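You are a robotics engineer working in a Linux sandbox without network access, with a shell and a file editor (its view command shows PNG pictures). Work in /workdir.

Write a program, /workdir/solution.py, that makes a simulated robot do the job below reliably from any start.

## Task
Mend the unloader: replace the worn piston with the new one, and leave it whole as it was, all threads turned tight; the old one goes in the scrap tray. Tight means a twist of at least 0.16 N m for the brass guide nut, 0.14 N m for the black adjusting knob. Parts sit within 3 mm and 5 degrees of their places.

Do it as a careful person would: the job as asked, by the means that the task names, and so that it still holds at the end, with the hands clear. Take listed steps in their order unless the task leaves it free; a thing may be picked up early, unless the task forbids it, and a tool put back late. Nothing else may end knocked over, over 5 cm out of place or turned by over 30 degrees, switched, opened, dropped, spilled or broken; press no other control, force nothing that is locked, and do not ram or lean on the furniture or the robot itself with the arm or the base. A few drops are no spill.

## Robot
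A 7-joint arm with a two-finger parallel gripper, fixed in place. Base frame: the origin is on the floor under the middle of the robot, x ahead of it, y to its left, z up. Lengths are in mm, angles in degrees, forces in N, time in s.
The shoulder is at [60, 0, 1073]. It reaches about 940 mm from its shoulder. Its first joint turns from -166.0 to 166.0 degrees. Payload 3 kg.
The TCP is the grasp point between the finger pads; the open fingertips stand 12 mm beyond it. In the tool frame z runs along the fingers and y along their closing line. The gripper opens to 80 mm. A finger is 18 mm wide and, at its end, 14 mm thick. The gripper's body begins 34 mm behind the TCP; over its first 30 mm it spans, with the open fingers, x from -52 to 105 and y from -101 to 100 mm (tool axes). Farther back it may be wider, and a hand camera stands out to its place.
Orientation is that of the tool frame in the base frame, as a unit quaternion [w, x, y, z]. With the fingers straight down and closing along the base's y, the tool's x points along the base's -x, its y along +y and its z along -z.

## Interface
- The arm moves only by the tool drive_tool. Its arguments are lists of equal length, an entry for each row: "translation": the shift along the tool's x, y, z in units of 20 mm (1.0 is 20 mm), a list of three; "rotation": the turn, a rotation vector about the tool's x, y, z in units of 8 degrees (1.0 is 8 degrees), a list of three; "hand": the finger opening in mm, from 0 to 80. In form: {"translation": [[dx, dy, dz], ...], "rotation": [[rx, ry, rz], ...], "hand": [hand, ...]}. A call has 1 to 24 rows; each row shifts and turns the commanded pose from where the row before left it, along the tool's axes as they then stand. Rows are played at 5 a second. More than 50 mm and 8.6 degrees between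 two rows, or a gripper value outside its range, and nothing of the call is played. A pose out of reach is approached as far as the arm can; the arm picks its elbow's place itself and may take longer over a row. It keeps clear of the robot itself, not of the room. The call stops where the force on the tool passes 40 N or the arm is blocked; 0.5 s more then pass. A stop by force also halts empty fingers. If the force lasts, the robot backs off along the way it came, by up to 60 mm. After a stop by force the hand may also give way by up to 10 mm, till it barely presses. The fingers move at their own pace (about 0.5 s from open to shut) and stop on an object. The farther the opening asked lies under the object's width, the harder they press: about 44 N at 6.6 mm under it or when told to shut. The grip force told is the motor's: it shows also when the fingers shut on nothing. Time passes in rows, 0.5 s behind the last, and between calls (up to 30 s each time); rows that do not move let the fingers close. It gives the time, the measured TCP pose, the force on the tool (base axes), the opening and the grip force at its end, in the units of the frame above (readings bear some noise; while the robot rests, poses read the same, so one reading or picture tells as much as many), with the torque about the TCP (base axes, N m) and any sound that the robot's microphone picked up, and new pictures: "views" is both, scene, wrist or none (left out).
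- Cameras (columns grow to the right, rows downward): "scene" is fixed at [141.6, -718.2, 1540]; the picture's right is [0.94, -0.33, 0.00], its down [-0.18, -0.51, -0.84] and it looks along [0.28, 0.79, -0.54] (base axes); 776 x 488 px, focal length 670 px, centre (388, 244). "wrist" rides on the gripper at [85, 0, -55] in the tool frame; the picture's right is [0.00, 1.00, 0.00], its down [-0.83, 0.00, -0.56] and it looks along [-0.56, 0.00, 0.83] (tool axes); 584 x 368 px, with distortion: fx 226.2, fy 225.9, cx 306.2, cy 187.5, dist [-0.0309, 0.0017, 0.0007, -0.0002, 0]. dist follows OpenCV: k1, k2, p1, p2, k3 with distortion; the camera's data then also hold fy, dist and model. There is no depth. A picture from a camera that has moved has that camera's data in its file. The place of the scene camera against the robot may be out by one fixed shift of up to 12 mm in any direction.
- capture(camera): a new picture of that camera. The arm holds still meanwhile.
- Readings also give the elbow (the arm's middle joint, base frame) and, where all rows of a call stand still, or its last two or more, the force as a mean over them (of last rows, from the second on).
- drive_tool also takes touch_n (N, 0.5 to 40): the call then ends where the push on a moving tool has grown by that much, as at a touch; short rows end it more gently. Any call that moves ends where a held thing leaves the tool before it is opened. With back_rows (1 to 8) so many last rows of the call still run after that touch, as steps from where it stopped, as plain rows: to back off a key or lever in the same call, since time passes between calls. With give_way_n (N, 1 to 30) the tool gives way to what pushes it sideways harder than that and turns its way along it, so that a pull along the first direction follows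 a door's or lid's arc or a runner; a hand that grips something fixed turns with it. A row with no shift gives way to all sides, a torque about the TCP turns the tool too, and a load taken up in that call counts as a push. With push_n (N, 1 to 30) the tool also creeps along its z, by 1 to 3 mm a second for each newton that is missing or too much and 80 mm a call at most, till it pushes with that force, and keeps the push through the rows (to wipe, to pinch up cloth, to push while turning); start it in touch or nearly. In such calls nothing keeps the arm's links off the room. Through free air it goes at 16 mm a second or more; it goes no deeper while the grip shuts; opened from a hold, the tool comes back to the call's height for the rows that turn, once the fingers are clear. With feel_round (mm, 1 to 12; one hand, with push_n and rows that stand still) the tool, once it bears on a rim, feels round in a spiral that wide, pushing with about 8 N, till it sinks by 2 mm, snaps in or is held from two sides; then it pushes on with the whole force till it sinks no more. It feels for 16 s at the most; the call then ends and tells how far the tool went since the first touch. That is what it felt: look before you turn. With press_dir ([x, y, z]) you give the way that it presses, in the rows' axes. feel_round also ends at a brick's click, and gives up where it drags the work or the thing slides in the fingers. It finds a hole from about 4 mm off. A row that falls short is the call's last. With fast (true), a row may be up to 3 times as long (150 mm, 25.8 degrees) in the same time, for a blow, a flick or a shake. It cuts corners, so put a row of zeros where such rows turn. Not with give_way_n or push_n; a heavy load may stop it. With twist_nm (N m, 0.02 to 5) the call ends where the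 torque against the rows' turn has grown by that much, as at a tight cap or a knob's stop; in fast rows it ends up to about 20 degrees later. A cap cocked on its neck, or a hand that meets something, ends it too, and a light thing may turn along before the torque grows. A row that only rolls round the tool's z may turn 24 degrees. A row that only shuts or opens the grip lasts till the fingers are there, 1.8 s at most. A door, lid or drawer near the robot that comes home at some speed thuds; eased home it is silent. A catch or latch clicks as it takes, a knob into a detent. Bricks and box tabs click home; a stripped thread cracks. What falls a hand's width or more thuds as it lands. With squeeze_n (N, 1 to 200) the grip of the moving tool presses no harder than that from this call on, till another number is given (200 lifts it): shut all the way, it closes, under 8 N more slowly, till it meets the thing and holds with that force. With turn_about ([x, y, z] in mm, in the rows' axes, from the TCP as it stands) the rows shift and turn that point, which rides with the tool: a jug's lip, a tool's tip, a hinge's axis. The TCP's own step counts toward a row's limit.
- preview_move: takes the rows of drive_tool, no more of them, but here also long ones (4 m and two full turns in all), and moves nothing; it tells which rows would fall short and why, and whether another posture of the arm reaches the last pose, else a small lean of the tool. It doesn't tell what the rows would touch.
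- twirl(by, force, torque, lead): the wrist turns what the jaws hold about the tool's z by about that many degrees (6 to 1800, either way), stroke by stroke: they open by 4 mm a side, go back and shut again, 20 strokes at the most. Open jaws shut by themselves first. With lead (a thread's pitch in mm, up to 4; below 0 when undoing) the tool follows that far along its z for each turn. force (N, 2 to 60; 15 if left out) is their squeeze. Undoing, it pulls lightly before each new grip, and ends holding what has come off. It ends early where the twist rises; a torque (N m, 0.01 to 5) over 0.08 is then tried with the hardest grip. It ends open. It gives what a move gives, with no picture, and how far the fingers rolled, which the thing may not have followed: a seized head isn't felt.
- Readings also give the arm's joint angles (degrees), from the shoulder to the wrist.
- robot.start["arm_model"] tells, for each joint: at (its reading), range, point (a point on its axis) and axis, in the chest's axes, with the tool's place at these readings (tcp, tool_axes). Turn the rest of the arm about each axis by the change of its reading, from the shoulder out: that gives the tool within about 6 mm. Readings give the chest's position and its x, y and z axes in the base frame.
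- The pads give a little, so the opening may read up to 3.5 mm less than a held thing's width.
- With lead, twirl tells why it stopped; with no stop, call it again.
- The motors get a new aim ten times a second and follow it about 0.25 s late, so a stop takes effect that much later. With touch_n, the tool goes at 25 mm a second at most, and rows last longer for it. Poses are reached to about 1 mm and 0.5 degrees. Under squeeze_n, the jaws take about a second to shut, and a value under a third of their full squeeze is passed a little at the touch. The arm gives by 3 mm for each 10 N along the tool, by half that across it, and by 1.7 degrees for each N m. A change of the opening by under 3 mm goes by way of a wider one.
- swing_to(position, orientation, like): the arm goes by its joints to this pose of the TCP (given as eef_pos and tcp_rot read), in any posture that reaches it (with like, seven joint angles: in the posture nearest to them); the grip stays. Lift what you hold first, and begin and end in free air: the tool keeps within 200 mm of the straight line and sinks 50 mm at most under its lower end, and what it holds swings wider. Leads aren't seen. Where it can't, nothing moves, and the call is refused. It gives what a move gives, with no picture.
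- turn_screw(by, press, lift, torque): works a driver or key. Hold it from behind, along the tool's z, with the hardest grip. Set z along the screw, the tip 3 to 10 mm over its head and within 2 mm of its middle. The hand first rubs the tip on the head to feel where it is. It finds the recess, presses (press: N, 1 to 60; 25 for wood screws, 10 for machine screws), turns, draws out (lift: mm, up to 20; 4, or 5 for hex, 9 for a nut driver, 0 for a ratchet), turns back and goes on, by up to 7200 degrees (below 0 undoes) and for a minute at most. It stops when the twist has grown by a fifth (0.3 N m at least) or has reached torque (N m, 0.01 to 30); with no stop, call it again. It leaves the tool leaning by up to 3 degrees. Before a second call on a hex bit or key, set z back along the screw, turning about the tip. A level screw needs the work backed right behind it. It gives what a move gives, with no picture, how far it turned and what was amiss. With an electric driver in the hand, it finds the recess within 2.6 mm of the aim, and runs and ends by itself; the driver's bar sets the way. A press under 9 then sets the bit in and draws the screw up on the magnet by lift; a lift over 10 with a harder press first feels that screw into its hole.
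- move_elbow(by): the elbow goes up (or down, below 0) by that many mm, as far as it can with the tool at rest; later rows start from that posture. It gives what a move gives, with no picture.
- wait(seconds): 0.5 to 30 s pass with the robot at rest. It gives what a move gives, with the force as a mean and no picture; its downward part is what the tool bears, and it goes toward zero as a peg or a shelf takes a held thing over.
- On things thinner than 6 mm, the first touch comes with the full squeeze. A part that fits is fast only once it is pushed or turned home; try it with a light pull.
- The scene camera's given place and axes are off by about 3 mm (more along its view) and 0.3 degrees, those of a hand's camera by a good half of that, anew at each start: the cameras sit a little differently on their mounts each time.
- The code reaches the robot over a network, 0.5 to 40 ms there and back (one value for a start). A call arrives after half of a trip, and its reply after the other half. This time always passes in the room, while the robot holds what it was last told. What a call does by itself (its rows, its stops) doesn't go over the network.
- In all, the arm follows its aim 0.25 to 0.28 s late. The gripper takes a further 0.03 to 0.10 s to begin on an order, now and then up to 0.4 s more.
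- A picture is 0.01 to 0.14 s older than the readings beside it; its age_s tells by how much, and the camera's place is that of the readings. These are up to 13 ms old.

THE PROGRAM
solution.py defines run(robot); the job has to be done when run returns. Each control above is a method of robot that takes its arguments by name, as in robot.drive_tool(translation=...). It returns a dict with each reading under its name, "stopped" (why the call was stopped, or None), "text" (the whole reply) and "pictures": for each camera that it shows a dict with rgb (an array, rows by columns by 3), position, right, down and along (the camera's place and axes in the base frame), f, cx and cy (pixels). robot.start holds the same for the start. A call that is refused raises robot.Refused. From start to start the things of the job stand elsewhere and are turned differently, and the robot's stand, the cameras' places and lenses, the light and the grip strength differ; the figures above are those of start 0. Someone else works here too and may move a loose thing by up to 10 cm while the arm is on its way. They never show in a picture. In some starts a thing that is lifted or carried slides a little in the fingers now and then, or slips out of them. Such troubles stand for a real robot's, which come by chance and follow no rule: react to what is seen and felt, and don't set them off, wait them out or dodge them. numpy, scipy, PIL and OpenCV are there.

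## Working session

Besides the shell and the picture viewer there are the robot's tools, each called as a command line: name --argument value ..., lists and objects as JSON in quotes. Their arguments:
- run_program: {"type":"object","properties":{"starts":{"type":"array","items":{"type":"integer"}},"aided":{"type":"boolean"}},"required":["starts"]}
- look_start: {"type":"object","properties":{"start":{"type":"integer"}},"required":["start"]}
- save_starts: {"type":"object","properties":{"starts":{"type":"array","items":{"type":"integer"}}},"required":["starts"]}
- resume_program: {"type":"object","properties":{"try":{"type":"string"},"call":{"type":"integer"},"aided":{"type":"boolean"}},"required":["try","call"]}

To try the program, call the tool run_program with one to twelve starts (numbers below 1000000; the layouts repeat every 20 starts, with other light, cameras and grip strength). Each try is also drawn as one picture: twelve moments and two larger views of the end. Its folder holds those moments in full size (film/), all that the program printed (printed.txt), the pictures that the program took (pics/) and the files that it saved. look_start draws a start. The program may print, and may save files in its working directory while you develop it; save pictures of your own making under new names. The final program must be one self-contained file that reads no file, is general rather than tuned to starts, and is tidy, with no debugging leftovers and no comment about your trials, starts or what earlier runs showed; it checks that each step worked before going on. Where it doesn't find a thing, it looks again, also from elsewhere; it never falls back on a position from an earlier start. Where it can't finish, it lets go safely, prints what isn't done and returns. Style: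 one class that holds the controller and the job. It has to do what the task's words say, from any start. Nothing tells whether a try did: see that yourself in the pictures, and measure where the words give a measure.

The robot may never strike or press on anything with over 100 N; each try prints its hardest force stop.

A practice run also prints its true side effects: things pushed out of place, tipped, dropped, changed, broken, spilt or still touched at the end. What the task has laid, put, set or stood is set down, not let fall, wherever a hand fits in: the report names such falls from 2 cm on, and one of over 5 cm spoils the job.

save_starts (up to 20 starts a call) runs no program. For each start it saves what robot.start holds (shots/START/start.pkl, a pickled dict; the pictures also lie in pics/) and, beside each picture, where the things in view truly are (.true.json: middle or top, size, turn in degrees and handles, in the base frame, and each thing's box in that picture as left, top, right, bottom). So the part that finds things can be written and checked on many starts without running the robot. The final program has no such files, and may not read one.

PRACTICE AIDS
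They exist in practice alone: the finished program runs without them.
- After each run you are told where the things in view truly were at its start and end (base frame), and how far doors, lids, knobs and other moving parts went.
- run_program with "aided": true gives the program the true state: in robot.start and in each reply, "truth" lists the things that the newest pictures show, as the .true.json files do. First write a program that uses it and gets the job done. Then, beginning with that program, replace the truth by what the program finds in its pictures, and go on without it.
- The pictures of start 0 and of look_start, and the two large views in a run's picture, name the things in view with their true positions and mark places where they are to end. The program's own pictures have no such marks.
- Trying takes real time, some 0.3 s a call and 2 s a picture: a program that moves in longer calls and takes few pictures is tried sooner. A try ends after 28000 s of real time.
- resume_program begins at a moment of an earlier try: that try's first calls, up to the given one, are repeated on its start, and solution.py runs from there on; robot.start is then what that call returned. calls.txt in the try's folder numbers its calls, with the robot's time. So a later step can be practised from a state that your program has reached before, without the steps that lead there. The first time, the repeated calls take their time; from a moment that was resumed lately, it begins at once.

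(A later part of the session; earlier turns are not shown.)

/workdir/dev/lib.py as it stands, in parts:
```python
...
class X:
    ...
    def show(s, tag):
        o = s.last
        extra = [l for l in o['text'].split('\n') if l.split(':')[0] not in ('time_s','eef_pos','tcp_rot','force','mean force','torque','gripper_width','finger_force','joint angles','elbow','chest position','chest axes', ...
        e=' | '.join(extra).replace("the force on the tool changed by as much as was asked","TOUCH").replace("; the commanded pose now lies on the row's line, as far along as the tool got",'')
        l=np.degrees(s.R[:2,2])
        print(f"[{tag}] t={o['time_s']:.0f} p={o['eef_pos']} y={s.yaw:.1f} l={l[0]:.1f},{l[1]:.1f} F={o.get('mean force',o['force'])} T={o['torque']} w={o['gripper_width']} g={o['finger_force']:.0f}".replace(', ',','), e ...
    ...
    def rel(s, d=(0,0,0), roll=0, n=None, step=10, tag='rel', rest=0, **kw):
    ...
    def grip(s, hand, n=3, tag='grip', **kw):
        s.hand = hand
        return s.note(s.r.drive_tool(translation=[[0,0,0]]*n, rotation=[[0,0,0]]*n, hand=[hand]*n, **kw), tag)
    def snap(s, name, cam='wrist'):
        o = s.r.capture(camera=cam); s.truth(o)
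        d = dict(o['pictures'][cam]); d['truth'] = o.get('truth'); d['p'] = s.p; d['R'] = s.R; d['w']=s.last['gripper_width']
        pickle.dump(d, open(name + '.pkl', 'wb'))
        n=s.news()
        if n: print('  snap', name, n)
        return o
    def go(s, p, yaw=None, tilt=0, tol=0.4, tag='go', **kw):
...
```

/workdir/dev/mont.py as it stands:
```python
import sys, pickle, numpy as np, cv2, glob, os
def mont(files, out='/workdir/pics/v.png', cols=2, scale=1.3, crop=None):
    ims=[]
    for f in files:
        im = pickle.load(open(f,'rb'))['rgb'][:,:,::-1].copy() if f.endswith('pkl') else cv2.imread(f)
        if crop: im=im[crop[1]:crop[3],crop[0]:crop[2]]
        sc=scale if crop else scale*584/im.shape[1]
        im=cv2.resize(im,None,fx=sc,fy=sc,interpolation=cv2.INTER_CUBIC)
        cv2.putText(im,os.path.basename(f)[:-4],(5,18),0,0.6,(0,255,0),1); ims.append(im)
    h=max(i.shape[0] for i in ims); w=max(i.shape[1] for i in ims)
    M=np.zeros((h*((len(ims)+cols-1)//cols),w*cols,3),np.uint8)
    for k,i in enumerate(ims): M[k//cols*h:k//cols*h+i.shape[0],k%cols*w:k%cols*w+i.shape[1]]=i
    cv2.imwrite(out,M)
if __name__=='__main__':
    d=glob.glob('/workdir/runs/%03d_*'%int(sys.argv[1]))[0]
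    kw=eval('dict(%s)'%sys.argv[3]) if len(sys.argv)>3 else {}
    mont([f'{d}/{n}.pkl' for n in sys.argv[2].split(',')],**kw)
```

run_program --starts '[15]' --aided true

```text
start 15: the program ran to its end; ended at 96 s after 66 calls; force stops 0; side effects: uv wheel is still touched; picture: runs/007_start15/film.png
truly, at the start (base frame, mm): new piston middle [560.0, 160.0, 772.0], turned -90.0 degrees; black adjusting knob middle [540.0, 350.0, 823.0], turned -90.0 degrees; scrap top [462.0, 520.0, 726.0], turned -83.0 degrees; scrap tray middle [462.0, 520.0, 737.0], turned -83.0 degrees; black spray gun middle [603.0, 13.0, 738.0], turned -80.0 degrees; unloader leaflet middle [767.0, 425.0, 855.0], turned -91.0 degrees
truly, at the end (base frame, mm): new piston middle [560.0, 160.0, 772.0], turned -90.0 degrees; black adjusting knob middle [540.0, 350.0, 828.0], turned -137.0 degrees; scrap top [462.0, 520.0, 726.0], turned -83.0 degrees; scrap tray middle [462.0, 520.0, 737.0], turned -83.0 degrees; unloader leaflet middle [767.0, 425.0, 855.0], turned -91.0 degrees; black filter housing middle [770.0, 66.0, 766.0], turned -90.0 degrees; black spray gun middle [603.0, 13.0, 738.0], turned -80.0 degrees
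[rel] t=14 p=[540.0,349.8,850.7] y=16.7 l=0.0,0.0 F=[0.3,-0.2,0.6] T=[0.01,0.01,-0.09] w=54.7 g=28   knob[540,350,824] y-73 t0 [784,863]
[rel] t=15 p=[540.0,349.8,850.7] y=23.7 l=0.0,0.0 F=[-2.1,-2.4,3.1] T=[-0.01,0.0,-0.07] w=54.7 g=29   knob[540,350,824] y-66 t0 [784,863]
[rel] t=16 p=[540.0,349.8,850.8] y=30.9 l=0.0,0.0 F=[-1.3,-2.9,1.1] T=[0.07,-0.01,-0.04] w=54.7 g=29   knob[540,350,824] y-59 t0 [784,863]
[rel] t=16 p=[540.0,349.8,850.8] y=37.8 l=0.0,0.0 F=[0.7,-3.2,1.6] T=[0.05,-0.02,0.03] w=54.7 g=29   knob[540,350,824] y-52 t0 [784,863]
[rel] t=17 p=[540.0,349.7,850.8] y=44.9 l=0.0,0.0 F=[-0.5,0.7,0.2] T=[-0.02,0.02,0.02] w=54.7 g=29   knob[540,350,824] y-45 t0 [784,863]
[rel] t=22 p=[540.2,349.8,851.4] y=180.3 l=0.0,0.0 F=[-1.22,-2.91,4.01] T=[0.02,0.0,0.0] w=54.7 g=29   knob[540,350,824] y90 t0 [785,864]
[grip] t=27 p=[539.9,349.9,850.9] y=0.5 l=-0.1,-0.2 F=[0.15,-0.04,0.19] T=[0.02,-0.01,-0.05] w=54.4 g=28   knob[540,350,824] y91 t0 [785,864]
[rel] t=34 p=[540.1,350.1,851.5] y=180.8 l=0.1,0.1 F=[-1.12,-1.66,5.52] T=[0.29,-0.03,0.05] w=54.4 g=28   knob[540,350,825] y-89 t0 [785,865]
[grip] t=41 p=[540.0,349.9,850.9] y=0.1 l=0.0,0.0 F=[0.05,0.06,0.19] T=[0.01,-0.01,-0.03] w=54.8 g=28   knob[540,350,825] y-89 t0 [786,865]
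[rel] t=47 p=[540.3,349.9,851.7] y=180.3 l=0.0,0.0 F=[-0.14,-0.74,2.72] T=[0.01,0.05,0.03] w=54.8 g=28   knob[540,350,826] y91 t0 [786,865]
[grip] t=55 p=[539.5,350.0,852.7] y=0.5 l=0.1,-0.2 F=[-0.13,0.17,-0.03] T=[0.01,0.03,0.01] w=54.8 g=28  
[rel] t=61 p=[540.5,349.9,853.6] y=180.5 l=0.1,0.1 F=[0.28,-1.62,2.88] T=[0.29,-0.07,0.01] w=54.8 g=27   knob[540,350,827] y-88 t0 [787,866]
[grip] t=69 p=[540.1,350.0,854.0] y=-0.3 l=0.2,-0.0 F=[-0.22,0.29,0.14] T=[0.02,0.04,0.01] w=54.7 g=28  
[rel] t=75 p=[540.1,350.0,854.7] y=179.9 l=0.0,-0.0 F=[1.54,2.29,1.97] T=[-0.03,0.03,0.01] w=54.7 g=28   knob[540,350,827] y92 t0 [788,867]
[grip] t=85 p=[540.3,349.8,854.6] y=0.0 l=-0.1,-0.1 F=[0.76,1.85,-0.08] T=[-0.05,0.03,-0.02] w=54.7 g=28  
[rel] t=92 p=[539.8,350.0,855.0] y=120.1 l=0.2,0.0 F=[-1.51,2.42,2.32] T=[-0.03,0.01,0.0] w=54.7 g=28   knob[540,350,828] y-147 t0 [788,867]
[rel] t=92 p=[539.8,350.0,855.1] y=130.3 l=0.0,0.1 F=[-1.4,2.6,0.7] T=[-0.04,-0.02,0.04] w=54.7 g=28   knob[540,350,828] y-137 t0 [788,867]
[rel] t=94 p=[539.8,350.0,855.1] y=130.3 l=0.0,0.1 F=[-0.1,0.1,0.0] T=[-0.04,0.01,0.01] w=54.7 g=28 stopped in row 8: TOUCH 
[grip] t=96 p=[539.8,350.0,854.5] y=130.3 l=0.0,0.1 F=[0.99,2.76,-0.21] T=[-0.03,0.04,0.02] w=54.7 g=28
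```

```bash
cd /workdir; head -22 runs/007*/printed.txt; tail -1 runs/007*/calls.txt
```

```text
[go0] t=2 p=[538.8,351.5,901.1] y=0.0 l=-0.1,-0.1 F=[-0.2,0.2,0.7] T=[-0.01,-0.02,0.0] w=80.0 g=0   new[560,160,772] y-90 t0 [726,818] knob[540,350,823] y-90 t0 [784,863] scrap[462,520,726] y-83 tNone None
[go5] t=8 p=[540.0,350.1,850.7] y=0.0 l=0.0,0.0 F=[0.2,-0.8,-0.6] T=[0.0,-0.02,-0.03] w=80.0 g=0  
[grip] t=10 p=[540.0,349.8,850.7] y=0.0 l=0.0,0.0 F=[0.04,-0.28,0.15] T=[-0.01,-0.01,0.0] w=54.7 g=29  
[rel] t=10 p=[540.0,349.8,850.7] y=1.6 l=0.0,0.0 F=[-0.2,1.1,-0.5] T=[0.01,0.02,-0.26] w=54.7 g=29   knob[540,350,824] y-88 t0 [784,863]
[rel] t=11 p=[540.0,349.8,850.7] y=3.6 l=0.0,0.0 F=[-1.6,0.3,-0.3] T=[0.0,0.0,-0.22] w=54.7 g=28   knob[540,350,824] y-87 t0 [784,863]
[rel] t=12 p=[540.0,349.8,850.7] y=5.6 l=0.0,0.0 F=[0.1,-0.1,0.4] T=[0.02,-0.03,-0.24] w=54.7 g=28   knob[540,350,824] y-84 t0 [784,863]
[rel] t=12 p=[540.0,349.8,850.7] y=7.6 l=0.0,0.0 F=[0.7,-0.9,1.0] T=[0.01,0.0,-0.21] w=54.7 g=29   knob[540,350,824] y-82 t0 [784,863]
[rel] t=13 p=[540.0,349.8,850.7] y=9.8 l=0.0,0.0 F=[-0.5,-0.1,2.0] T=[-0.03,0.04,-0.17] w=54.7 g=28   knob[540,350,824] y-80 t0 [784,863]
[rel] t=14 p=[540.0,349.8,850.7] y=16.7 l=0.0,0.0 F=[0.3,-0.2,0.6] T=[0.01,0.01,-0.09] w=54.7 g=28   knob[540,350,824] y-73 t0 [784,863]
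[rel] t=15 p=[540.0,349.8,850.7] y=23.7 l=0.0,0.0 F=[-2.1,-2.4,3.1] T=[-0.01,0.0,-0.07] w=54.7 g=29   knob[540,350,824] y-66 t0 [784,863]
[rel] t=16 p=[540.0,349.8,850.8] y=30.9 l=0.0,0.0 F=[-1.3,-2.9,1.1] T=[0.07,-0.01,-0.04] w=54.7 g=29   knob[540,350,824] y-59 t0 [784,863]
[rel] t=16 p=[540.0,349.8,850.8] y=37.8 l=0.0,0.0 F=[0.7,-3.2,1.6] T=[0.05,-0.02,0.03] w=54.7 g=29   knob[540,350,824] y-52 t0 [784,863]
[rel] t=17 p=[540.0,349.7,850.8] y=44.9 l=0.0,0.0 F=[-0.5,0.7,0.2] T=[-0.02,0.02,0.02] w=54.7 g=29   knob[540,350,824] y-45 t0 [784,863]
[rel] t=22 p=[540.2,349.8,851.4] y=180.3 l=0.0,0.0 F=[-1.22,-2.91,4.01] T=[0.02,0.0,0.0] w=54.7 g=29   knob[540,350,824] y90 t0 [785,864]
[grip] t=27 p=[539.9,349.9,850.9] y=0.5 l=-0.1,-0.2 F=[0.15,-0.04,0.19] T=[0.02,-0.01,-0.05] w=54.4 g=28   knob[540,350,824] y91 t0 [785,864]
[rel] t=34 p=[540.1,350.1,851.5] y=180.8 l=0.1,0.1 F=[-1.12,-1.66,5.52] T=[0.29,-0.03,0.05] w=54.4 g=28   knob[540,350,825] y-89 t0 [785,865]
[grip] t=41 p=[540.0,349.9,850.9] y=0.1 l=0.0,0.0 F=[0.05,0.06,0.19] T=[0.01,-0.01,-0.03] w=54.8 g=28   knob[540,350,825] y-89 t0 [786,865]
[rel] t=47 p=[540.3,349.9,851.7] y=180.3 l=0.0,0.0 F=[-0.14,-0.74,2.72] T=[0.01,0.05,0.03] w=54.8 g=28   knob[540,350,826] y91 t0 [786,865]
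[grip] t=55 p=[539.5,350.0,852.7] y=0.5 l=0.1,-0.2 F=[-0.13,0.17,-0.03] T=[0.01,0.03,0.01] w=54.8 g=28  
[rel] t=61 p=[540.5,349.9,853.6] y=180.5 l=0.1,0.1 F=[0.28,-1.62,2.88] T=[0.29,-0.07,0.01] w=54.8 g=27   knob[540,350,827] y-88 t0 [787,866]
[grip] t=69 p=[540.1,350.0,854.0] y=-0.3 l=0.2,-0.0 F=[-0.22,0.29,0.14] T=[0.02,0.04,0.01] w=54.7 g=28  
[rel] t=75 p=[540.1,350.0,854.7] y=179.9 l=0.0,-0.0 F=[1.54,2.29,1.97] T=[-0.03,0.03,0.01] w=54.7 g=28   knob[540,350,827] y92 t0 [788,867]
66 95.8 s drive_tool
```

```bash
cd /workdir && cat > dev/e6.py <<'EOF'
def run(robot):
    s = X(robot)
    k = np.array([540,350.])
    for i in range(8):
        s.rel(roll=10,twist_nm=.3)
        o=s.rel([0,0,5],n=5,touch_n=8)
        if not o['stopped']: break
    s.grip(0,n=6)
    s.rel([0,0,80],step=5,touch_n=8)
    s.go([k[0]-140, k[1]-20, 935], 0, tol=3)
    s.go([k[0]-140, k[1]-20, 798], 0, tol=3)
    s.rel([0,0,-15], step=1.5, touch_n=4); s.snap('a')
    s.grip(80)
    s.rel([0,0,110],step=30); s.snap('b')
    s.go([k[0], k[1], 900], 0, tol=3); s.snap('c')
    s.go([k[0], k[1], 870], 0, tol=3); s.snap('d')
    s.go([k[0], k[1], 849], 0, hand=40); s.snap('e')
    s.grip(0,squeeze_n=15); s.snap('f')
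    s.rel([0,0,30],step=5,touch_n=8); s.snap('g'); s.snap('h','scene')
EOF
cat dev/lib.py dev/e6.py > solution.py
```

```text
(no output)
```

resume_program --try "007_start15" --call 66 --aided true

```text
start 15: the program ran to its end; ended at 138 s after 37 calls; force stops 0; side effects: uv collar is still touched; picture: runs/008_start15/film.png
truly, at the start (base frame, mm): new piston middle [560.0, 160.0, 772.0], turned -90.0 degrees; black adjusting knob middle [540.0, 350.0, 823.0], turned -90.0 degrees; scrap top [462.0, 520.0, 726.0], turned -83.0 degrees; scrap tray middle [462.0, 520.0, 737.0], turned -83.0 degrees; black spray gun middle [603.0, 13.0, 738.0], turned -80.0 degrees; unloader leaflet middle [767.0, 425.0, 855.0], turned -91.0 degrees
truly, at the end (base frame, mm): new piston middle [560.0, 160.0, 772.0], turned -90.0 degrees; blue spring middle [540.0, 351.0, 825.0], turned -90.0 degrees; white thrust collar middle [540.0, 351.0, 876.0], turned -90.0 degrees; brass guide nut middle [540.0, 350.0, 800.0], turned -90.0 degrees; black adjusting knob middle [401.0, 329.0, 761.0], turned 93.0 degrees; worn piston middle [540.0, 350.0, 808.0], turned -90.0 degrees; scrap top [462.0, 520.0, 726.0], turned -83.0 degrees; scrap tray middle [462.0, 520.0, 737.0], turned -83.0 degrees; unloader leaflet middle [767.0, 425.0, 855.0], turned -91.0 degrees; black filter housing middle [770.0, 66.0, 766.0], turned -90.0 degrees; black spray gun middle [603.0, 13.0, 738.0], turned -80.0 degrees
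60.0 l=0.0,0.1 F=[1.1,3.3,0.6] T=[0.05,0.03,-0.01] w=54.9 g=28   knob[540,350,828] y-107 t0 [788,867]
[rel] t=103 p=[539.8,349.9,854.8] y=160.0 l=0.0,0.1 F=[2.4,3.5,0.1] T=[-0.04,0.02,0.03] w=54.9 g=28 stopped in row 5: TOUCH 
[rel] t=104 p=[539.7,349.8,854.9] y=170.1 l=0.0,0.1 F=[1.3,3.7,0.1] T=[-0.05,0.02,0.03] w=54.9 g=28   knob[540,350,828] y-97 t0 [788,867]
[rel] t=106 p=[539.7,349.8,854.9] y=170.1 l=0.0,0.1 F=[1.5,3.4,-0.4] T=[-0.03,0.03,0.01] w=54.9 g=28 stopped in row 5: TOUCH 
[rel] t=106 p=[539.6,349.4,856.0] y=180.0 l=0.1,0.3 F=[0.5,1.7,0.7] T=[0.12,-0.02,-0.01] w=54.9 g=28   knob[540,349,829] y-87 t0 [789,869]
[rel] t=108 p=[540.6,348.9,860.2] y=179.9 l=0.0,0.2 F=[-0.9,0.7,-1.0] T=[0.03,0.02,0.0] w=54.9 g=28   knob[541,349,833] y-88 t0 [794,873]
[grip] t=110 p=[540.5,348.9,860.5] y=179.9 l=0.0,0.1 F=[-0.22,0.34,-0.72] T=[0.01,-0.02,0.01] w=54.9 g=29   knob[541,349,834] y-88 t0 [794,873]
[rel] t=114 p=[539.8,348.8,941.2] y=180.0 l=0.1,0.1 F=[-0.7,0.2,-0.3] T=[0.02,-0.01,-0.01] w=54.9 g=28   knob[540,349,914] y-88 t0 [875,954]
[go0] t=120 p=[400.6,330.3,934.9] y=0.2 l=-0.2,-0.2 F=[0.1,-0.3,-0.5] T=[0.0,0.01,0.01] w=54.9 g=28   knob[400,330,908] y93 t0 [868,947]
[go0] t=121 p=[400.5,330.5,798.5] y=0.2 l=0.3,0.0 F=[-0.6,0.3,-0.8] T=[0.0,-0.01,0.0] w=54.9 g=28   knob[400,330,772] y93 t0 [732,811]
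[rel] t=123 p=[400.8,328.9,788.5] y=0.2 l=0.2,-0.1 F=[0.7,0.5,0.3] T=[0.0,0.03,0.06] w=54.9 g=28 stopped in row 9: TOUCH  knob[401,329,762] y93 t0 [722,801]
[grip] t=125 p=[400.8,328.9,788.5] y=0.2 l=0.2,-0.1 F=[-0.22,0.11,0.18] T=[0.01,-0.02,0.02] w=79.6 g=0   knob[401,329,761] y93 t0 [722,801]
[rel] t=126 p=[399.8,328.6,897.7] y=0.2 l=0.2,-0.1 F=[0.1,0.7,-0.6] T=[0.01,-0.04,0.0] w=79.6 g=0  
  snap b  spring[540,350,825] y-90 t0 [811,839] collar[540,350,845] y-90 t0 [839,850] nut[540,350,800] y-90 t0 [788,811] old[540,350,808] y-90 t0 [762,854]
[go0] t=127 p=[541.0,347.5,899.6] y=-0.2 l=-0.3,0.0 F=[0.3,-0.3,0.1] T=[-0.04,0.03,0.0] w=79.6 g=0  
[go0] t=128 p=[538.5,350.4,871.2] y=-0.2 l=0.2,0.2 F=[-0.9,0.9,1.0] T=[0.0,-0.07,-0.04] w=79.6 g=0  
[go5] t=134 p=[539.5,351.0,849.1] y=0.2 l=0.0,-0.1 F=[0.2,1.0,-0.9] T=[0.02,-0.06,0.01] w=39.7 g=0  
[grip] t=136 p=[539.7,351.0,848.1] y=0.2 l=0.0,-0.1 F=[0.08,-0.2,0.09] T=[0.0,0.0,-0.01] w=24.6 g=14   spring[540,351,825] y-90 t0 [811,839] collar[540,351,845] y-90 t0 [839,850]
[rel] t=138 p=[539.2,350.8,878.9] y=0.2 l=0.0,-0.1 F=[-0.9,0.4,-0.4] T=[0.0,0.01,-0.02] w=24.6 g=15   collar[540,351,876] y-90 t0 [870,881]
```

```bash
cd /workdir; head -8 runs/008*/printed.txt; tail -1 runs/008*/calls.txt; python3 dev/mont.py 8 b,d,e,f,g,h
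```

```text
[rel] t=97 p=[539.8,350.0,854.7] y=140.4 l=0.1,0.1 F=[-0.7,2.5,-0.9] T=[-0.01,0.02,0.0] w=54.9 g=28   new[560,160,772] y-90 t0 [726,818] knob[540,350,828] y-127 t0 [788,867] scrap[462,520,726] y-83 tNone None
[rel] t=98 p=[539.8,350.0,854.7] y=140.4 l=0.1,0.1 F=[-0.8,-0.3,-0.8] T=[-0.01,0.01,0.0] w=54.9 g=28 stopped in row 5: TOUCH 
[rel] t=99 p=[539.8,349.9,854.8] y=150.0 l=0.0,0.1 F=[-1.7,2.8,0.3] T=[-0.03,0.01,0.02] w=54.9 g=28   knob[540,350,828] y-118 t0 [788,867]
[rel] t=100 p=[539.8,349.9,854.8] y=149.9 l=0.0,0.1 F=[0.1,1.1,0.3] T=[-0.02,0.03,0.03] w=54.9 g=28 stopped in row 4: TOUCH 
[rel] t=102 p=[539.8,349.9,854.8] y=160.0 l=0.0,0.1 F=[1.1,3.3,0.6] T=[0.05,0.03,-0.01] w=54.9 g=28   knob[540,350,828] y-107 t0 [788,867]
[rel] t=103 p=[539.8,349.9,854.8] y=160.0 l=0.0,0.1 F=[2.4,3.5,0.1] T=[-0.04,0.02,0.03] w=54.9 g=28 stopped in row 5: TOUCH 
[rel] t=104 p=[539.7,349.8,854.9] y=170.1 l=0.0,0.1 F=[1.3,3.7,0.1] T=[-0.05,0.02,0.03] w=54.9 g=28   knob[540,350,828] y-97 t0 [788,867]
[rel] t=106 p=[539.7,349.8,854.9] y=170.1 l=0.0,0.1 F=[1.5,3.4,-0.4] T=[-0.03,0.03,0.01] w=54.9 g=28 stopped in row 5: TOUCH 
103 137.8 s capture
```

View /workdir/pics/v.png

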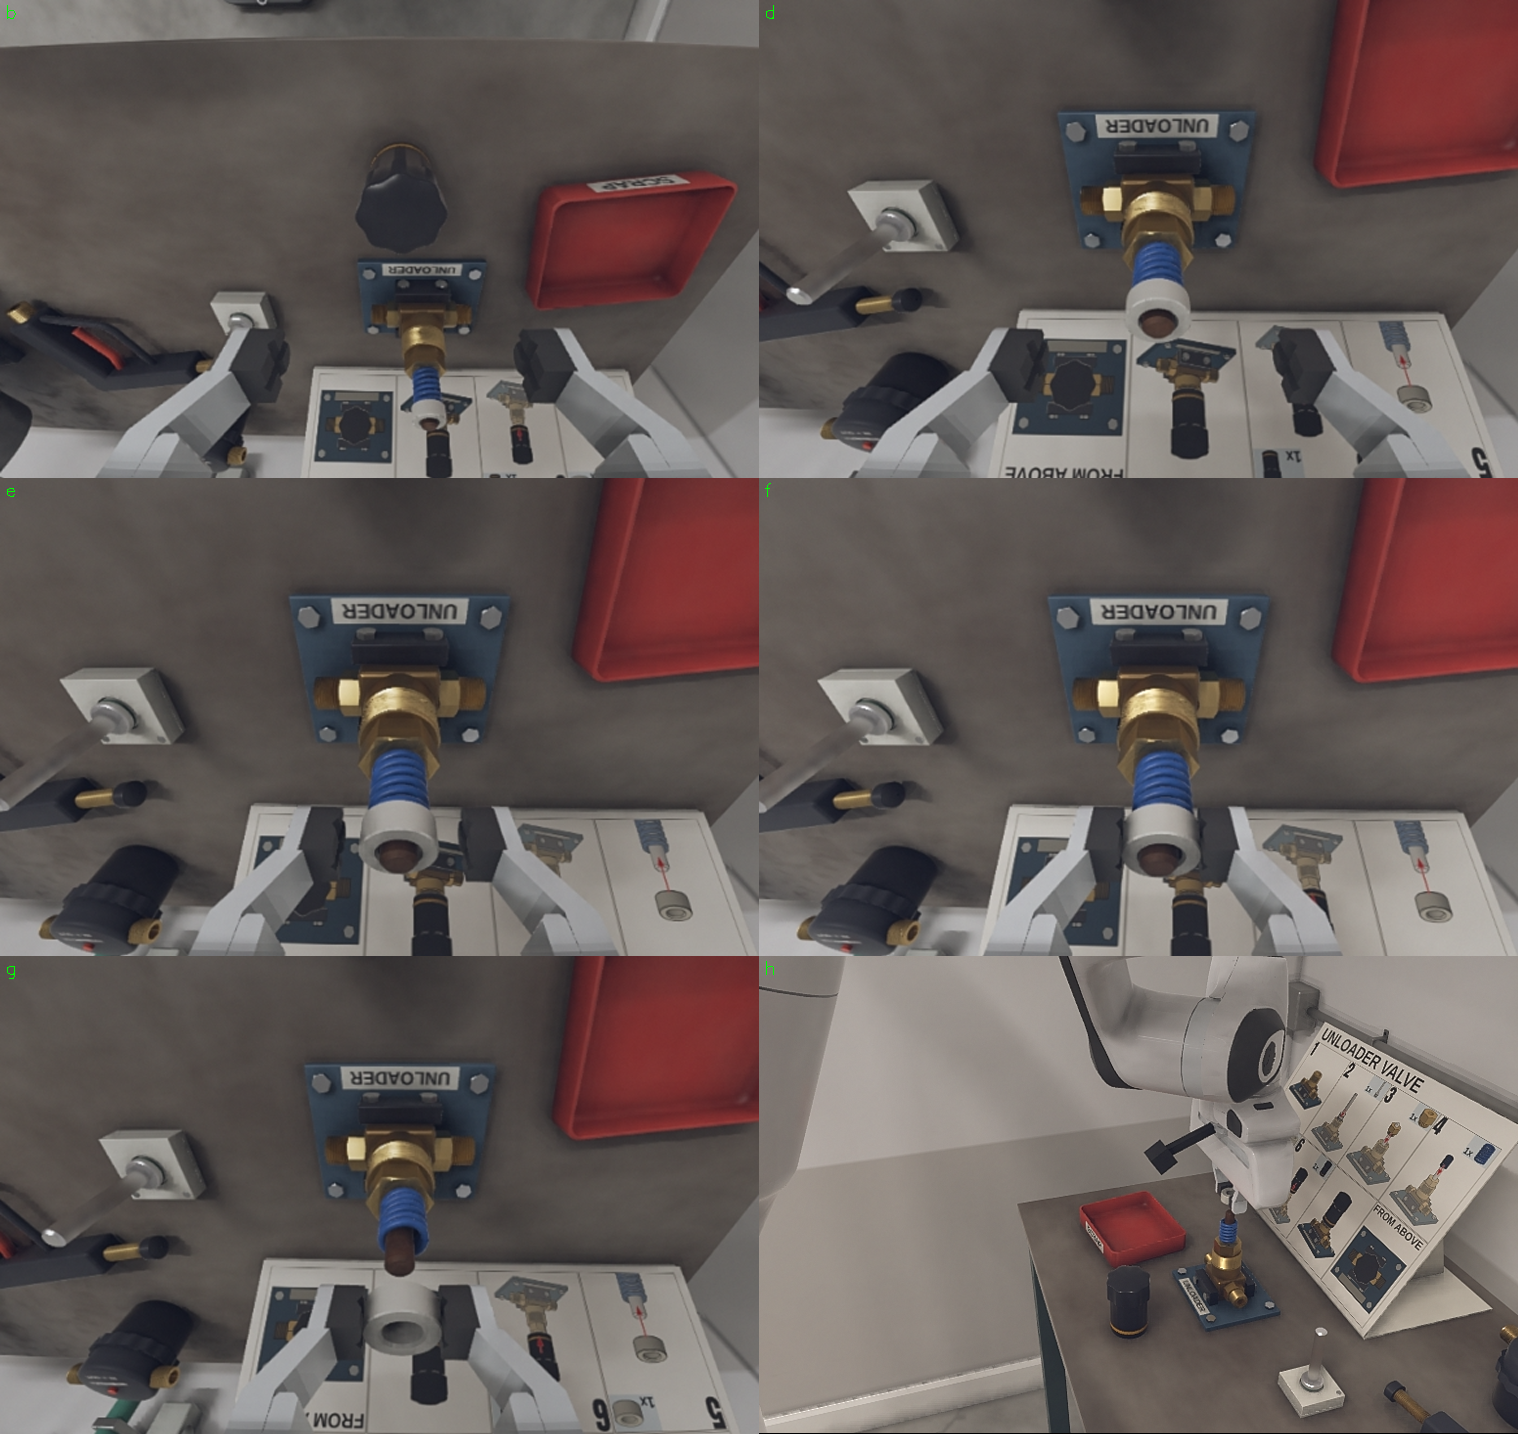

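```bash
cd /workdir && cat > dev/e7.py <<'EOF'
def run(robot):
    s = X(robot)
    k = np.array([540,350.])
    s.go([k[0]-140, k[1]-140, 880], 0, tol=3,tag=None)
    s.go([k[0]-140, k[1]-140, 742], 0, tol=3,tag=None)
    s.rel([0,0,-15], step=1, touch_n=4); s.snap('a')
    s.grip(45)
    s.rel([0,0,60],step=30,tag=None); s.snap('b')
    s.rel([0,0,90],step=30,tag=None)
    s.go([k[0], k[1], 885], 0, tol=3,tag=None)
    s.go([k[0], k[1], 830], 0, hand=40); 
    s.grip(0,squeeze_n=15); s.snap('c')
    s.rel([0,0,55],step=5,touch_n=8)
    s.go([k[0]-140, k[1]-210, 885], 0, tol=3,tag=None)
    s.go([k[0]-140, k[1]-210, 748], 0, tol=3,tag=None)
    s.rel([0,0,-15], step=1, touch_n=4)
    s.grip(45)
    s.rel([0,0,60],step=30,tag=None); s.snap('d')
    s.rel([0,0,90],step=30,tag=None)
    s.go([k[0], k[1], 885], 0, tol=3,tag=None)
    s.go([k[0], k[1], 828], 30); s.snap('e')
    s.rel([0,0,-20], step=1, touch_n=4); s.snap('f'); s.snap('h','scene')
    s.rel([0,0,1]);
    s.grip(0,squeeze_n=30); s.snap('g')
EOF
cat dev/lib.py dev/e7.py > solution.py
```

```text
(no output)
```

resume_program --try "008_start15" --call 103 --aided true

```text
start 15: the program ran to its end; ended at 175 s after 34 calls; force stops 1, the hardest at 40 N; side effects: uv guide is still touched; picture: runs/009_start15/film.png
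truly, at the start (base frame, mm): new piston middle [560.0, 160.0, 772.0], turned -90.0 degrees; black adjusting knob middle [540.0, 350.0, 823.0], turned -90.0 degrees; scrap top [462.0, 520.0, 726.0], turned -83.0 degrees; scrap tray middle [462.0, 520.0, 737.0], turned -83.0 degrees; black spray gun middle [603.0, 13.0, 738.0], turned -80.0 degrees; unloader leaflet middle [767.0, 425.0, 855.0], turned -91.0 degrees
truly, at the end (base frame, mm): new piston middle [560.0, 160.0, 772.0], turned -90.0 degrees; blue spring middle [400.0, 141.0, 736.0], turned -89.0 degrees; white thrust collar middle [401.0, 211.0, 727.0], turned -90.0 degrees; brass guide nut middle [540.0, 350.0, 800.0], turned -90.0 degrees; black adjusting knob middle [401.0, 333.0, 761.0], turned 94.0 degrees; worn piston middle [540.0, 350.0, 808.0], turned -90.0 degrees; scrap top [462.0, 520.0, 726.0], turned -83.0 degrees; scrap tray middle [462.0, 520.0, 737.0], turned -83.0 degrees; unloader leaflet middle [767.0, 425.0, 855.0], turned -91.0 degrees; black filter housing middle [770.0, 66.0, 766.0], turned -90.0 degrees; black spray gun middle [603.0, 13.0, 738.0], turned -80.0 degrees
[rel] t=143 p=[400.3,211.2,762.7] y=0.1 l=0.1,-0.1 F=[-1.1,0.6,-0.6] T=[0.02,-0.05,0.02] w=24.7 g=15 stops so far: 1, the hardest at 40 N | stopped in row 5: TOUCH  new[560,160,772] y-90 t0 [726,818] spring[540,351,825] y-90 t0 [811,839] collar[401,211,759] y-90 t0 [754,765] nut[540,350,800] y-90 t0 [788,811] knob[401,333,761] y94 t0 [722,801] old[540,350,808] y-90 t0 [762,854] scrap[462,520,726] y-83 tNone None
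[grip] t=144 p=[400.3,211.3,762.7] y=0.1 l=0.1,-0.1 F=[-0.06,-0.01,-0.17] T=[-0.01,0.01,-0.03] w=44.4 g=0 stops so far: 1, the hardest at 40 N  collar[401,211,727] y-90 t0 [722,733]
[go2] t=151 p=[540.2,349.9,830.3] y=-0.2 l=-0.1,0.1 F=[0.2,0.1,-0.4] T=[0.01,0.0,0.01] w=39.6 g=0 stops so far: 1, the hardest at 40 N 
[grip] t=153 p=[540.2,349.9,830.3] y=-0.2 l=-0.1,0.1 F=[0.12,0.01,0.24] T=[0.01,0.01,0.0] w=22.2 g=14 stops so far: 1, the hardest at 40 N  spring[540,350,825] y-90 t0 [811,839]
[rel] t=156 p=[539.9,351.0,886.5] y=-0.2 l=-0.1,0.1 F=[-0.2,-0.2,0.0] T=[0.02,0.02,-0.02] w=22.2 g=14 stops so far: 1, the hardest at 40 N  spring[540,351,881] y-90 t0 [867,895]
[rel] t=161 p=[400.3,140.5,741.1] y=0.3 l=0.0,-0.1 F=[-0.7,0.3,0.5] T=[0.0,0.01,0.0] w=22.2 g=14 stops so far: 1, the hardest at 40 N | stopped in row 10: TOUCH  spring[400,141,736] y-89 t0 [722,750]
[grip] t=163 p=[400.3,140.5,741.1] y=0.3 l=0.0,-0.1 F=[-0.2,0.15,0.0] T=[0.01,0.0,0.0] w=45.2 g=0 stops so far: 1, the hardest at 40 N 
[go2] t=170 p=[540.0,350.3,828.0] y=29.9 l=-0.2,0.2 F=[-0.1,0.6,-1.2] T=[-0.01,0.02,0.0] w=45.2 g=0 stops so far: 1, the hardest at 40 N 
[rel] t=172 p=[541.6,350.6,819.7] y=29.9 l=-0.2,0.2 F=[-0.1,1.0,1.2] T=[0.01,-0.01,0.03] w=45.2 g=0 stops so far: 1, the hardest at 40 N | stopped in row 10: TOUCH 
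[rel] t=173 p=[541.7,350.6,819.7] y=29.9 l=-0.2,0.2 F=[-0.3,0.1,-0.6] T=[0.02,0.0,0.0] w=45.2 g=0 stops so far: 1, the hardest at 40 N 
[grip] t=175 p=[541.5,350.5,819.8] y=29.9 l=-0.2,0.2 F=[0.2,0.71,-0.21] T=[0.01,0.0,-0.03] w=29.5 g=28 stops so far: 1, the hardest at 40 N
```

```bash
cd /workdir; tail -1 runs/009*/calls.txt; python3 dev/mont.py 9 a,d,e,f,g,h
```

```text
137 174.9 s capture
```

View /workdir/pics/v.png

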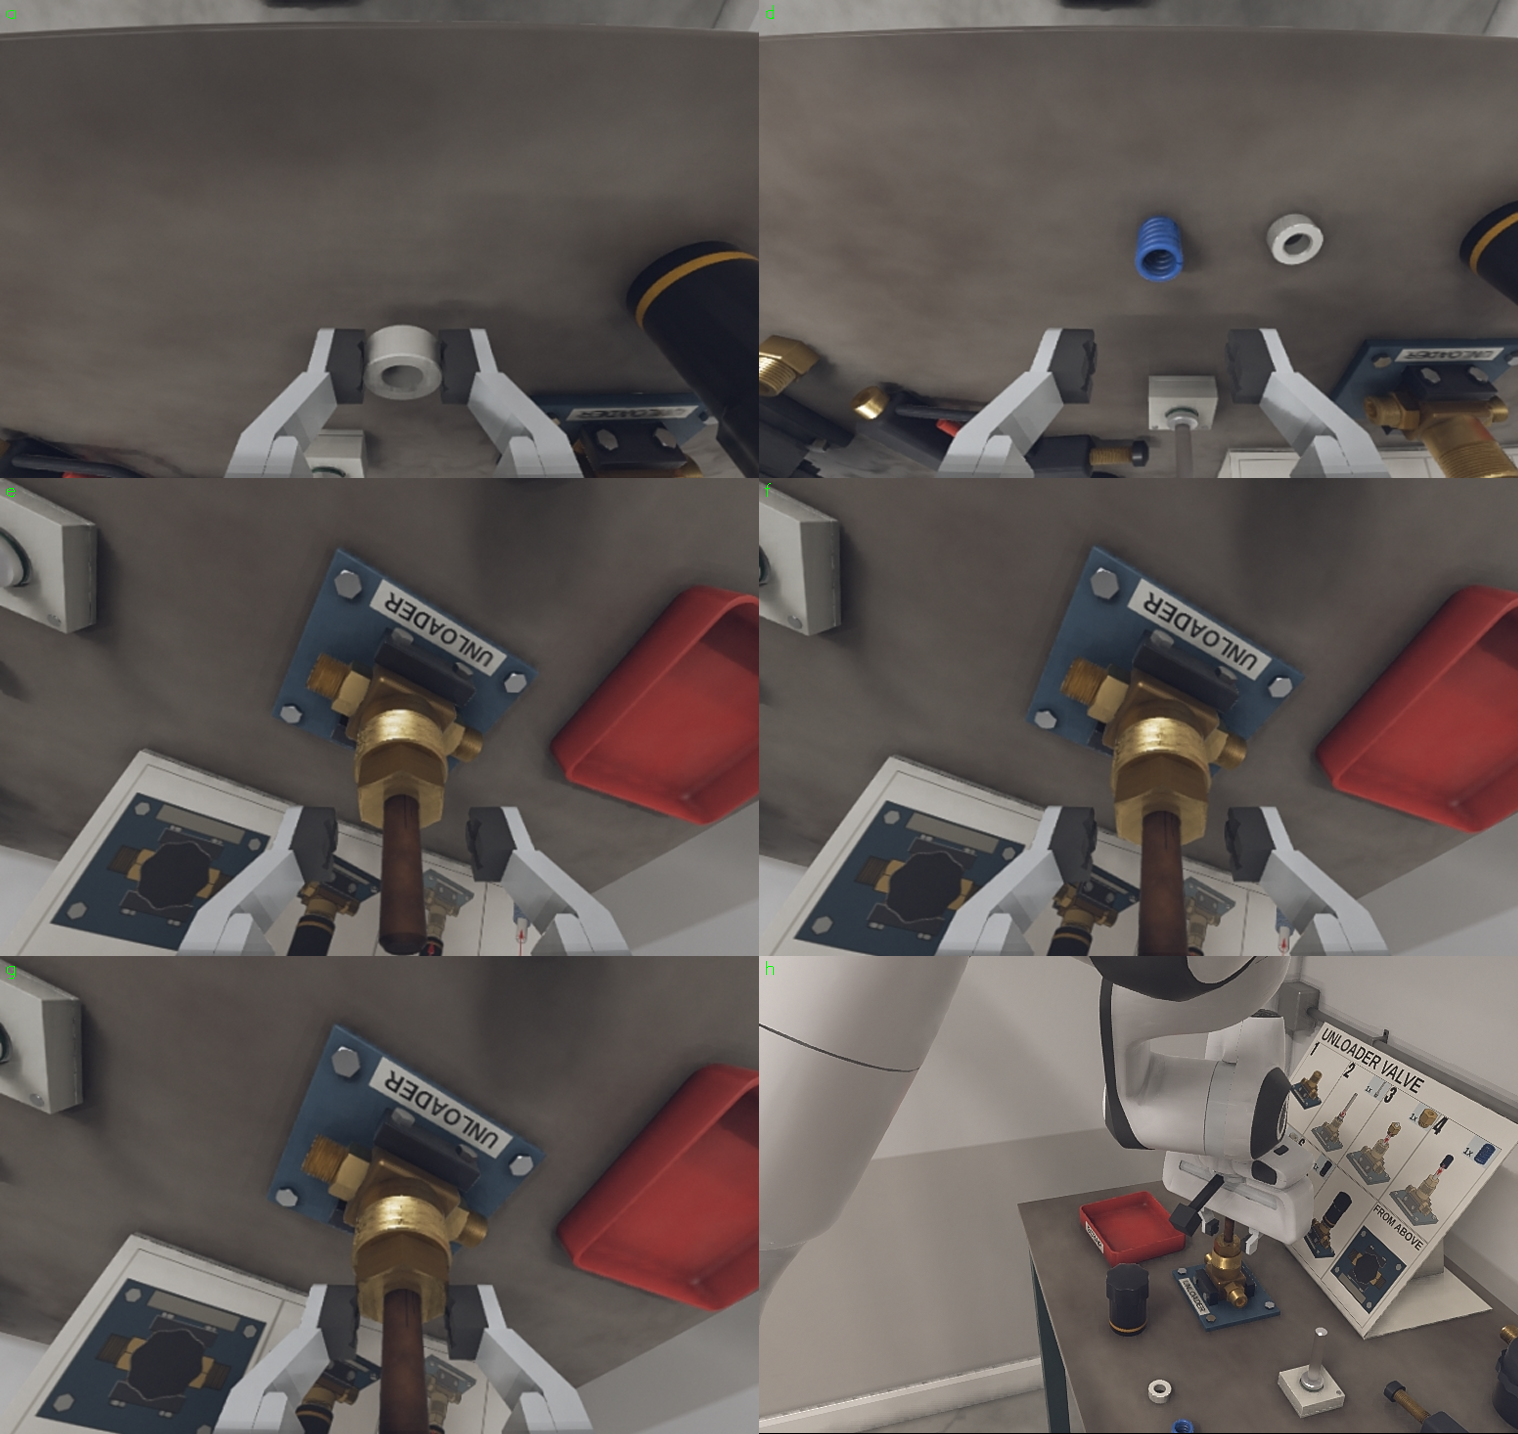

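```bash
cd /workdir && sed -i "s/'pictures','truth',/'pictures','truth','stops so far',/" dev/lib.py && cat > dev/e8.py <<'EOF'
def run(robot):
    s = X(robot)
    k = np.array([540,350.])
    s.grip(42,n=1,tag=None); s.go([k[0],k[1],820.8],-30); s.grip(0,squeeze_n=40)
    for i in range(6): s.rel(roll=2 if i<3 else 8)
    s.rel([0,0,.6],roll=150,n=10,twist_nm=.5,rest=3)
    for i in range(8):
        s.grip(42,n=1,tag=None); s.rel(roll=-180,n=8,tag=None); s.go([k[0],k[1],820.8],-30,tag=None); s.grip(0,tag=None)
        o=s.rel([0,0,.75],roll=180,n=12,twist_nm=.3,rest=3)
        if o['stopped'] or i>0:
            o=s.rel([0,0,5],n=5,touch_n=6)
            if not o['stopped']: break
    s.snap('a')
    s.rel([0,0,25],step=3,touch_n=8); s.snap('b')
    s.rel([0,0,50],step=3,touch_n=8); s.snap('c'); s.snap('h','scene')
EOF
cat dev/lib.py dev/e8.py > solution.py
```

```text
(no output)
```

resume_program --try "009_start15" --call 137 --aided true

```text
start 15: the program ran to its end; ended at 255 s after 60 calls; force stops 1, the hardest at 40 N; side effects: uv guide is still touched; picture: runs/010_start15/film.png
truly, at the start (base frame, mm): new piston middle [560.0, 160.0, 772.0], turned -90.0 degrees; black adjusting knob middle [540.0, 350.0, 823.0], turned -90.0 degrees; scrap top [462.0, 520.0, 726.0], turned -83.0 degrees; scrap tray middle [462.0, 520.0, 737.0], turned -83.0 degrees; black spray gun middle [603.0, 13.0, 738.0], turned -80.0 degrees; unloader leaflet middle [767.0, 425.0, 855.0], turned -91.0 degrees
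truly, at the end (base frame, mm): new piston middle [560.0, 160.0, 772.0], turned -90.0 degrees; blue spring middle [400.0, 141.0, 736.0], turned -89.0 degrees; white thrust collar middle [401.0, 211.0, 727.0], turned -90.0 degrees; brass guide nut middle [540.0, 350.0, 884.0], turned -90.0 degrees; black adjusting knob middle [401.0, 333.0, 761.0], turned 94.0 degrees; worn piston middle [540.0, 350.0, 808.0], turned -90.0 degrees; scrap top [462.0, 520.0, 726.0], turned -83.0 degrees; unloader leaflet middle [767.0, 425.0, 855.0], turned -91.0 degrees; scrap tray middle [462.0, 520.0, 737.0], turned -83.0 degrees; black filter housing middle [770.0, 66.0, 766.0], turned -90.0 degrees; black spray gun middle [603.0, 13.0, 738.0], turned -80.0 degrees
 y=-28.6 l=0.1,-0.0 F=[-0.5,0.7,-0.8] T=[-0.03,0.0,-0.29] w=29.3 g=36   nut[540,350,800] y-89 t0 [788,811]
[rel] t=182 p=[540.3,349.9,820.7] y=-26.5 l=0.1,-0.0 F=[0.4,0.6,0.9] T=[0.0,-0.02,-0.28] w=29.3 g=36   nut[540,350,800] y-87 t0 [788,811]
[rel] t=183 p=[540.3,349.9,820.7] y=-24.4 l=0.1,-0.0 F=[1.0,-0.7,0.2] T=[0.0,-0.03,-0.27] w=29.3 g=36   nut[540,350,800] y-85 t0 [788,811]
[rel] t=184 p=[540.3,349.9,820.7] y=-16.0 l=0.1,-0.0 F=[-2.9,0.3,0.5] T=[0.02,-0.03,-0.23] w=29.3 g=36   nut[540,350,800] y-76 t0 [788,811]
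[rel] t=185 p=[540.4,350.0,820.8] y=-8.1 l=0.1,-0.0 F=[-3.2,0.9,0.9] T=[-0.05,-0.05,-0.07] w=29.3 g=36   nut[540,350,800] y-68 t0 [788,811]
[rel] t=185 p=[540.4,350.0,820.8] y=0.0 l=0.1,0.0 F=[-3.9,1.3,0.7] T=[-0.01,0.01,0.0] w=29.3 g=36   nut[540,350,800] y-60 t0 [788,811]
[rel] t=188 p=[539.8,350.0,821.4] y=150.5 l=0.1,0.1 F=[-2.88,1.62,-0.34] T=[0.01,-0.04,0.03] w=29.3 g=36   nut[540,350,800] y90 t0 [789,812]
[rel] t=198 p=[539.6,350.2,821.6] y=150.5 l=0.3,-0.3 F=[2.85,-0.32,0.21] T=[-0.03,0.04,0.01] w=29.4 g=36   nut[540,350,801] y-90 t0 [790,813]
[rel] t=210 p=[539.9,350.0,821.5] y=150.1 l=0.2,-0.3 F=[-3.71,0.08,-1.25] T=[0.03,0.0,-0.01] w=29.1 g=36   nut[540,350,802] y90 t0 [790,813]
[rel] t=211 p=[539.9,350.0,821.5] y=149.8 l=0.2,-0.3 F=[-1.7,-0.8,0.3] T=[-0.02,0.07,0.03] w=29.1 g=36 stopped in row 4: TOUCH 
[rel] t=225 p=[540.4,349.6,821.7] y=150.1 l=0.2,-0.1 F=[2.4,0.47,-0.02] T=[0.04,0.02,-0.06] w=29.5 g=36   nut[540,350,803] y-90 t0 [791,814]
[rel] t=226 p=[540.4,349.6,821.7] y=150.1 l=0.1,-0.0 F=[0.0,0.1,-1.2] T=[-0.02,0.03,0.04] w=29.5 g=36 stopped in row 5: TOUCH 
[rel] t=237 p=[540.4,349.8,821.4] y=150.5 l=-0.2,-0.2 F=[-4.32,0.12,-0.03] T=[-0.01,-0.02,-0.02] w=29.6 g=36   nut[540,350,803] y90 t0 [792,815]
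[rel] t=238 p=[540.4,349.8,821.4] y=150.6 l=-0.2,-0.2 F=[-1.6,0.6,-1.0] T=[0.02,0.02,0.05] w=29.6 g=36 stopped in row 4: TOUCH 
[rel] t=247 p=[540.2,350.0,821.2] y=150.3 l=0.2,-0.1 F=[-0.02,-0.05,-1.15] T=[0.01,0.01,0.01] w=29.8 g=36   nut[540,350,804] y-90 t0 [793,816]
[rel] t=249 p=[539.6,349.8,826.2] y=150.2 l=0.1,0.1 F=[0.5,0.1,-0.8] T=[0.04,-0.01,-0.06] w=29.8 g=36   nut[539,350,809] y-90 t0 [798,821]
  snap a  nut[539,350,810] y-90 t0 [798,821]
[rel] t=251 p=[539.6,349.9,851.6] y=150.2 l=0.2,-0.1 F=[0.7,-0.1,-0.9] T=[-0.01,-0.02,0.01] w=29.8 g=36   nut[539,350,835] y-90 t0 [823,846]
[rel] t=255 p=[539.7,350.0,900.7] y=150.2 l=0.2,-0.1 F=[-0.4,-0.4,0.4] T=[-0.01,0.02,0.01] w=29.8 g=36   nut[540,350,884] y-90 t0 [872,895]
```

```bash
cd /workdir; tail -1 runs/010*/calls.txt; head -3 runs/010*/printed.txt; python3 dev/mont.py 10 a,b,c,h
```

```text
197 255.1 s capture
[go2] t=180 p=[540.3,350.0,820.7] y=-30.1 l=0.1,0.1 F=[1.6,0.1,-1.0] T=[0.02,-0.02,0.02] w=42.6 g=0   new[560,160,772] y-90 t0 [726,818] spring[400,141,736] y-89 t0 [722,750] collar[401,211,727] y-90 t0 [722,733] nut[540,350,800] y-90 t0 [788,811] knob[401,333,761] y94 t0 [722,801] old[540,350,808] y-90 t0 [762,854] scrap[462,520,726] y-83 tNone None
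[grip] t=181 p=[540.2,349.9,820.7] y=-30.1 l=0.1,-0.0 F=[-0.17,-0.26,0.13] T=[-0.02,-0.02,0.02] w=29.4 g=35  
[rel] t=182 p=[540.3,349.9,820.7] y=-28.6 l=0.1,-0.0 F=[-0.5,0.7,-0.8] T=[-0.03,0.0,-0.29] w=29.3 g=36   nut[540,350,800] y-89 t0 [788,811]
```

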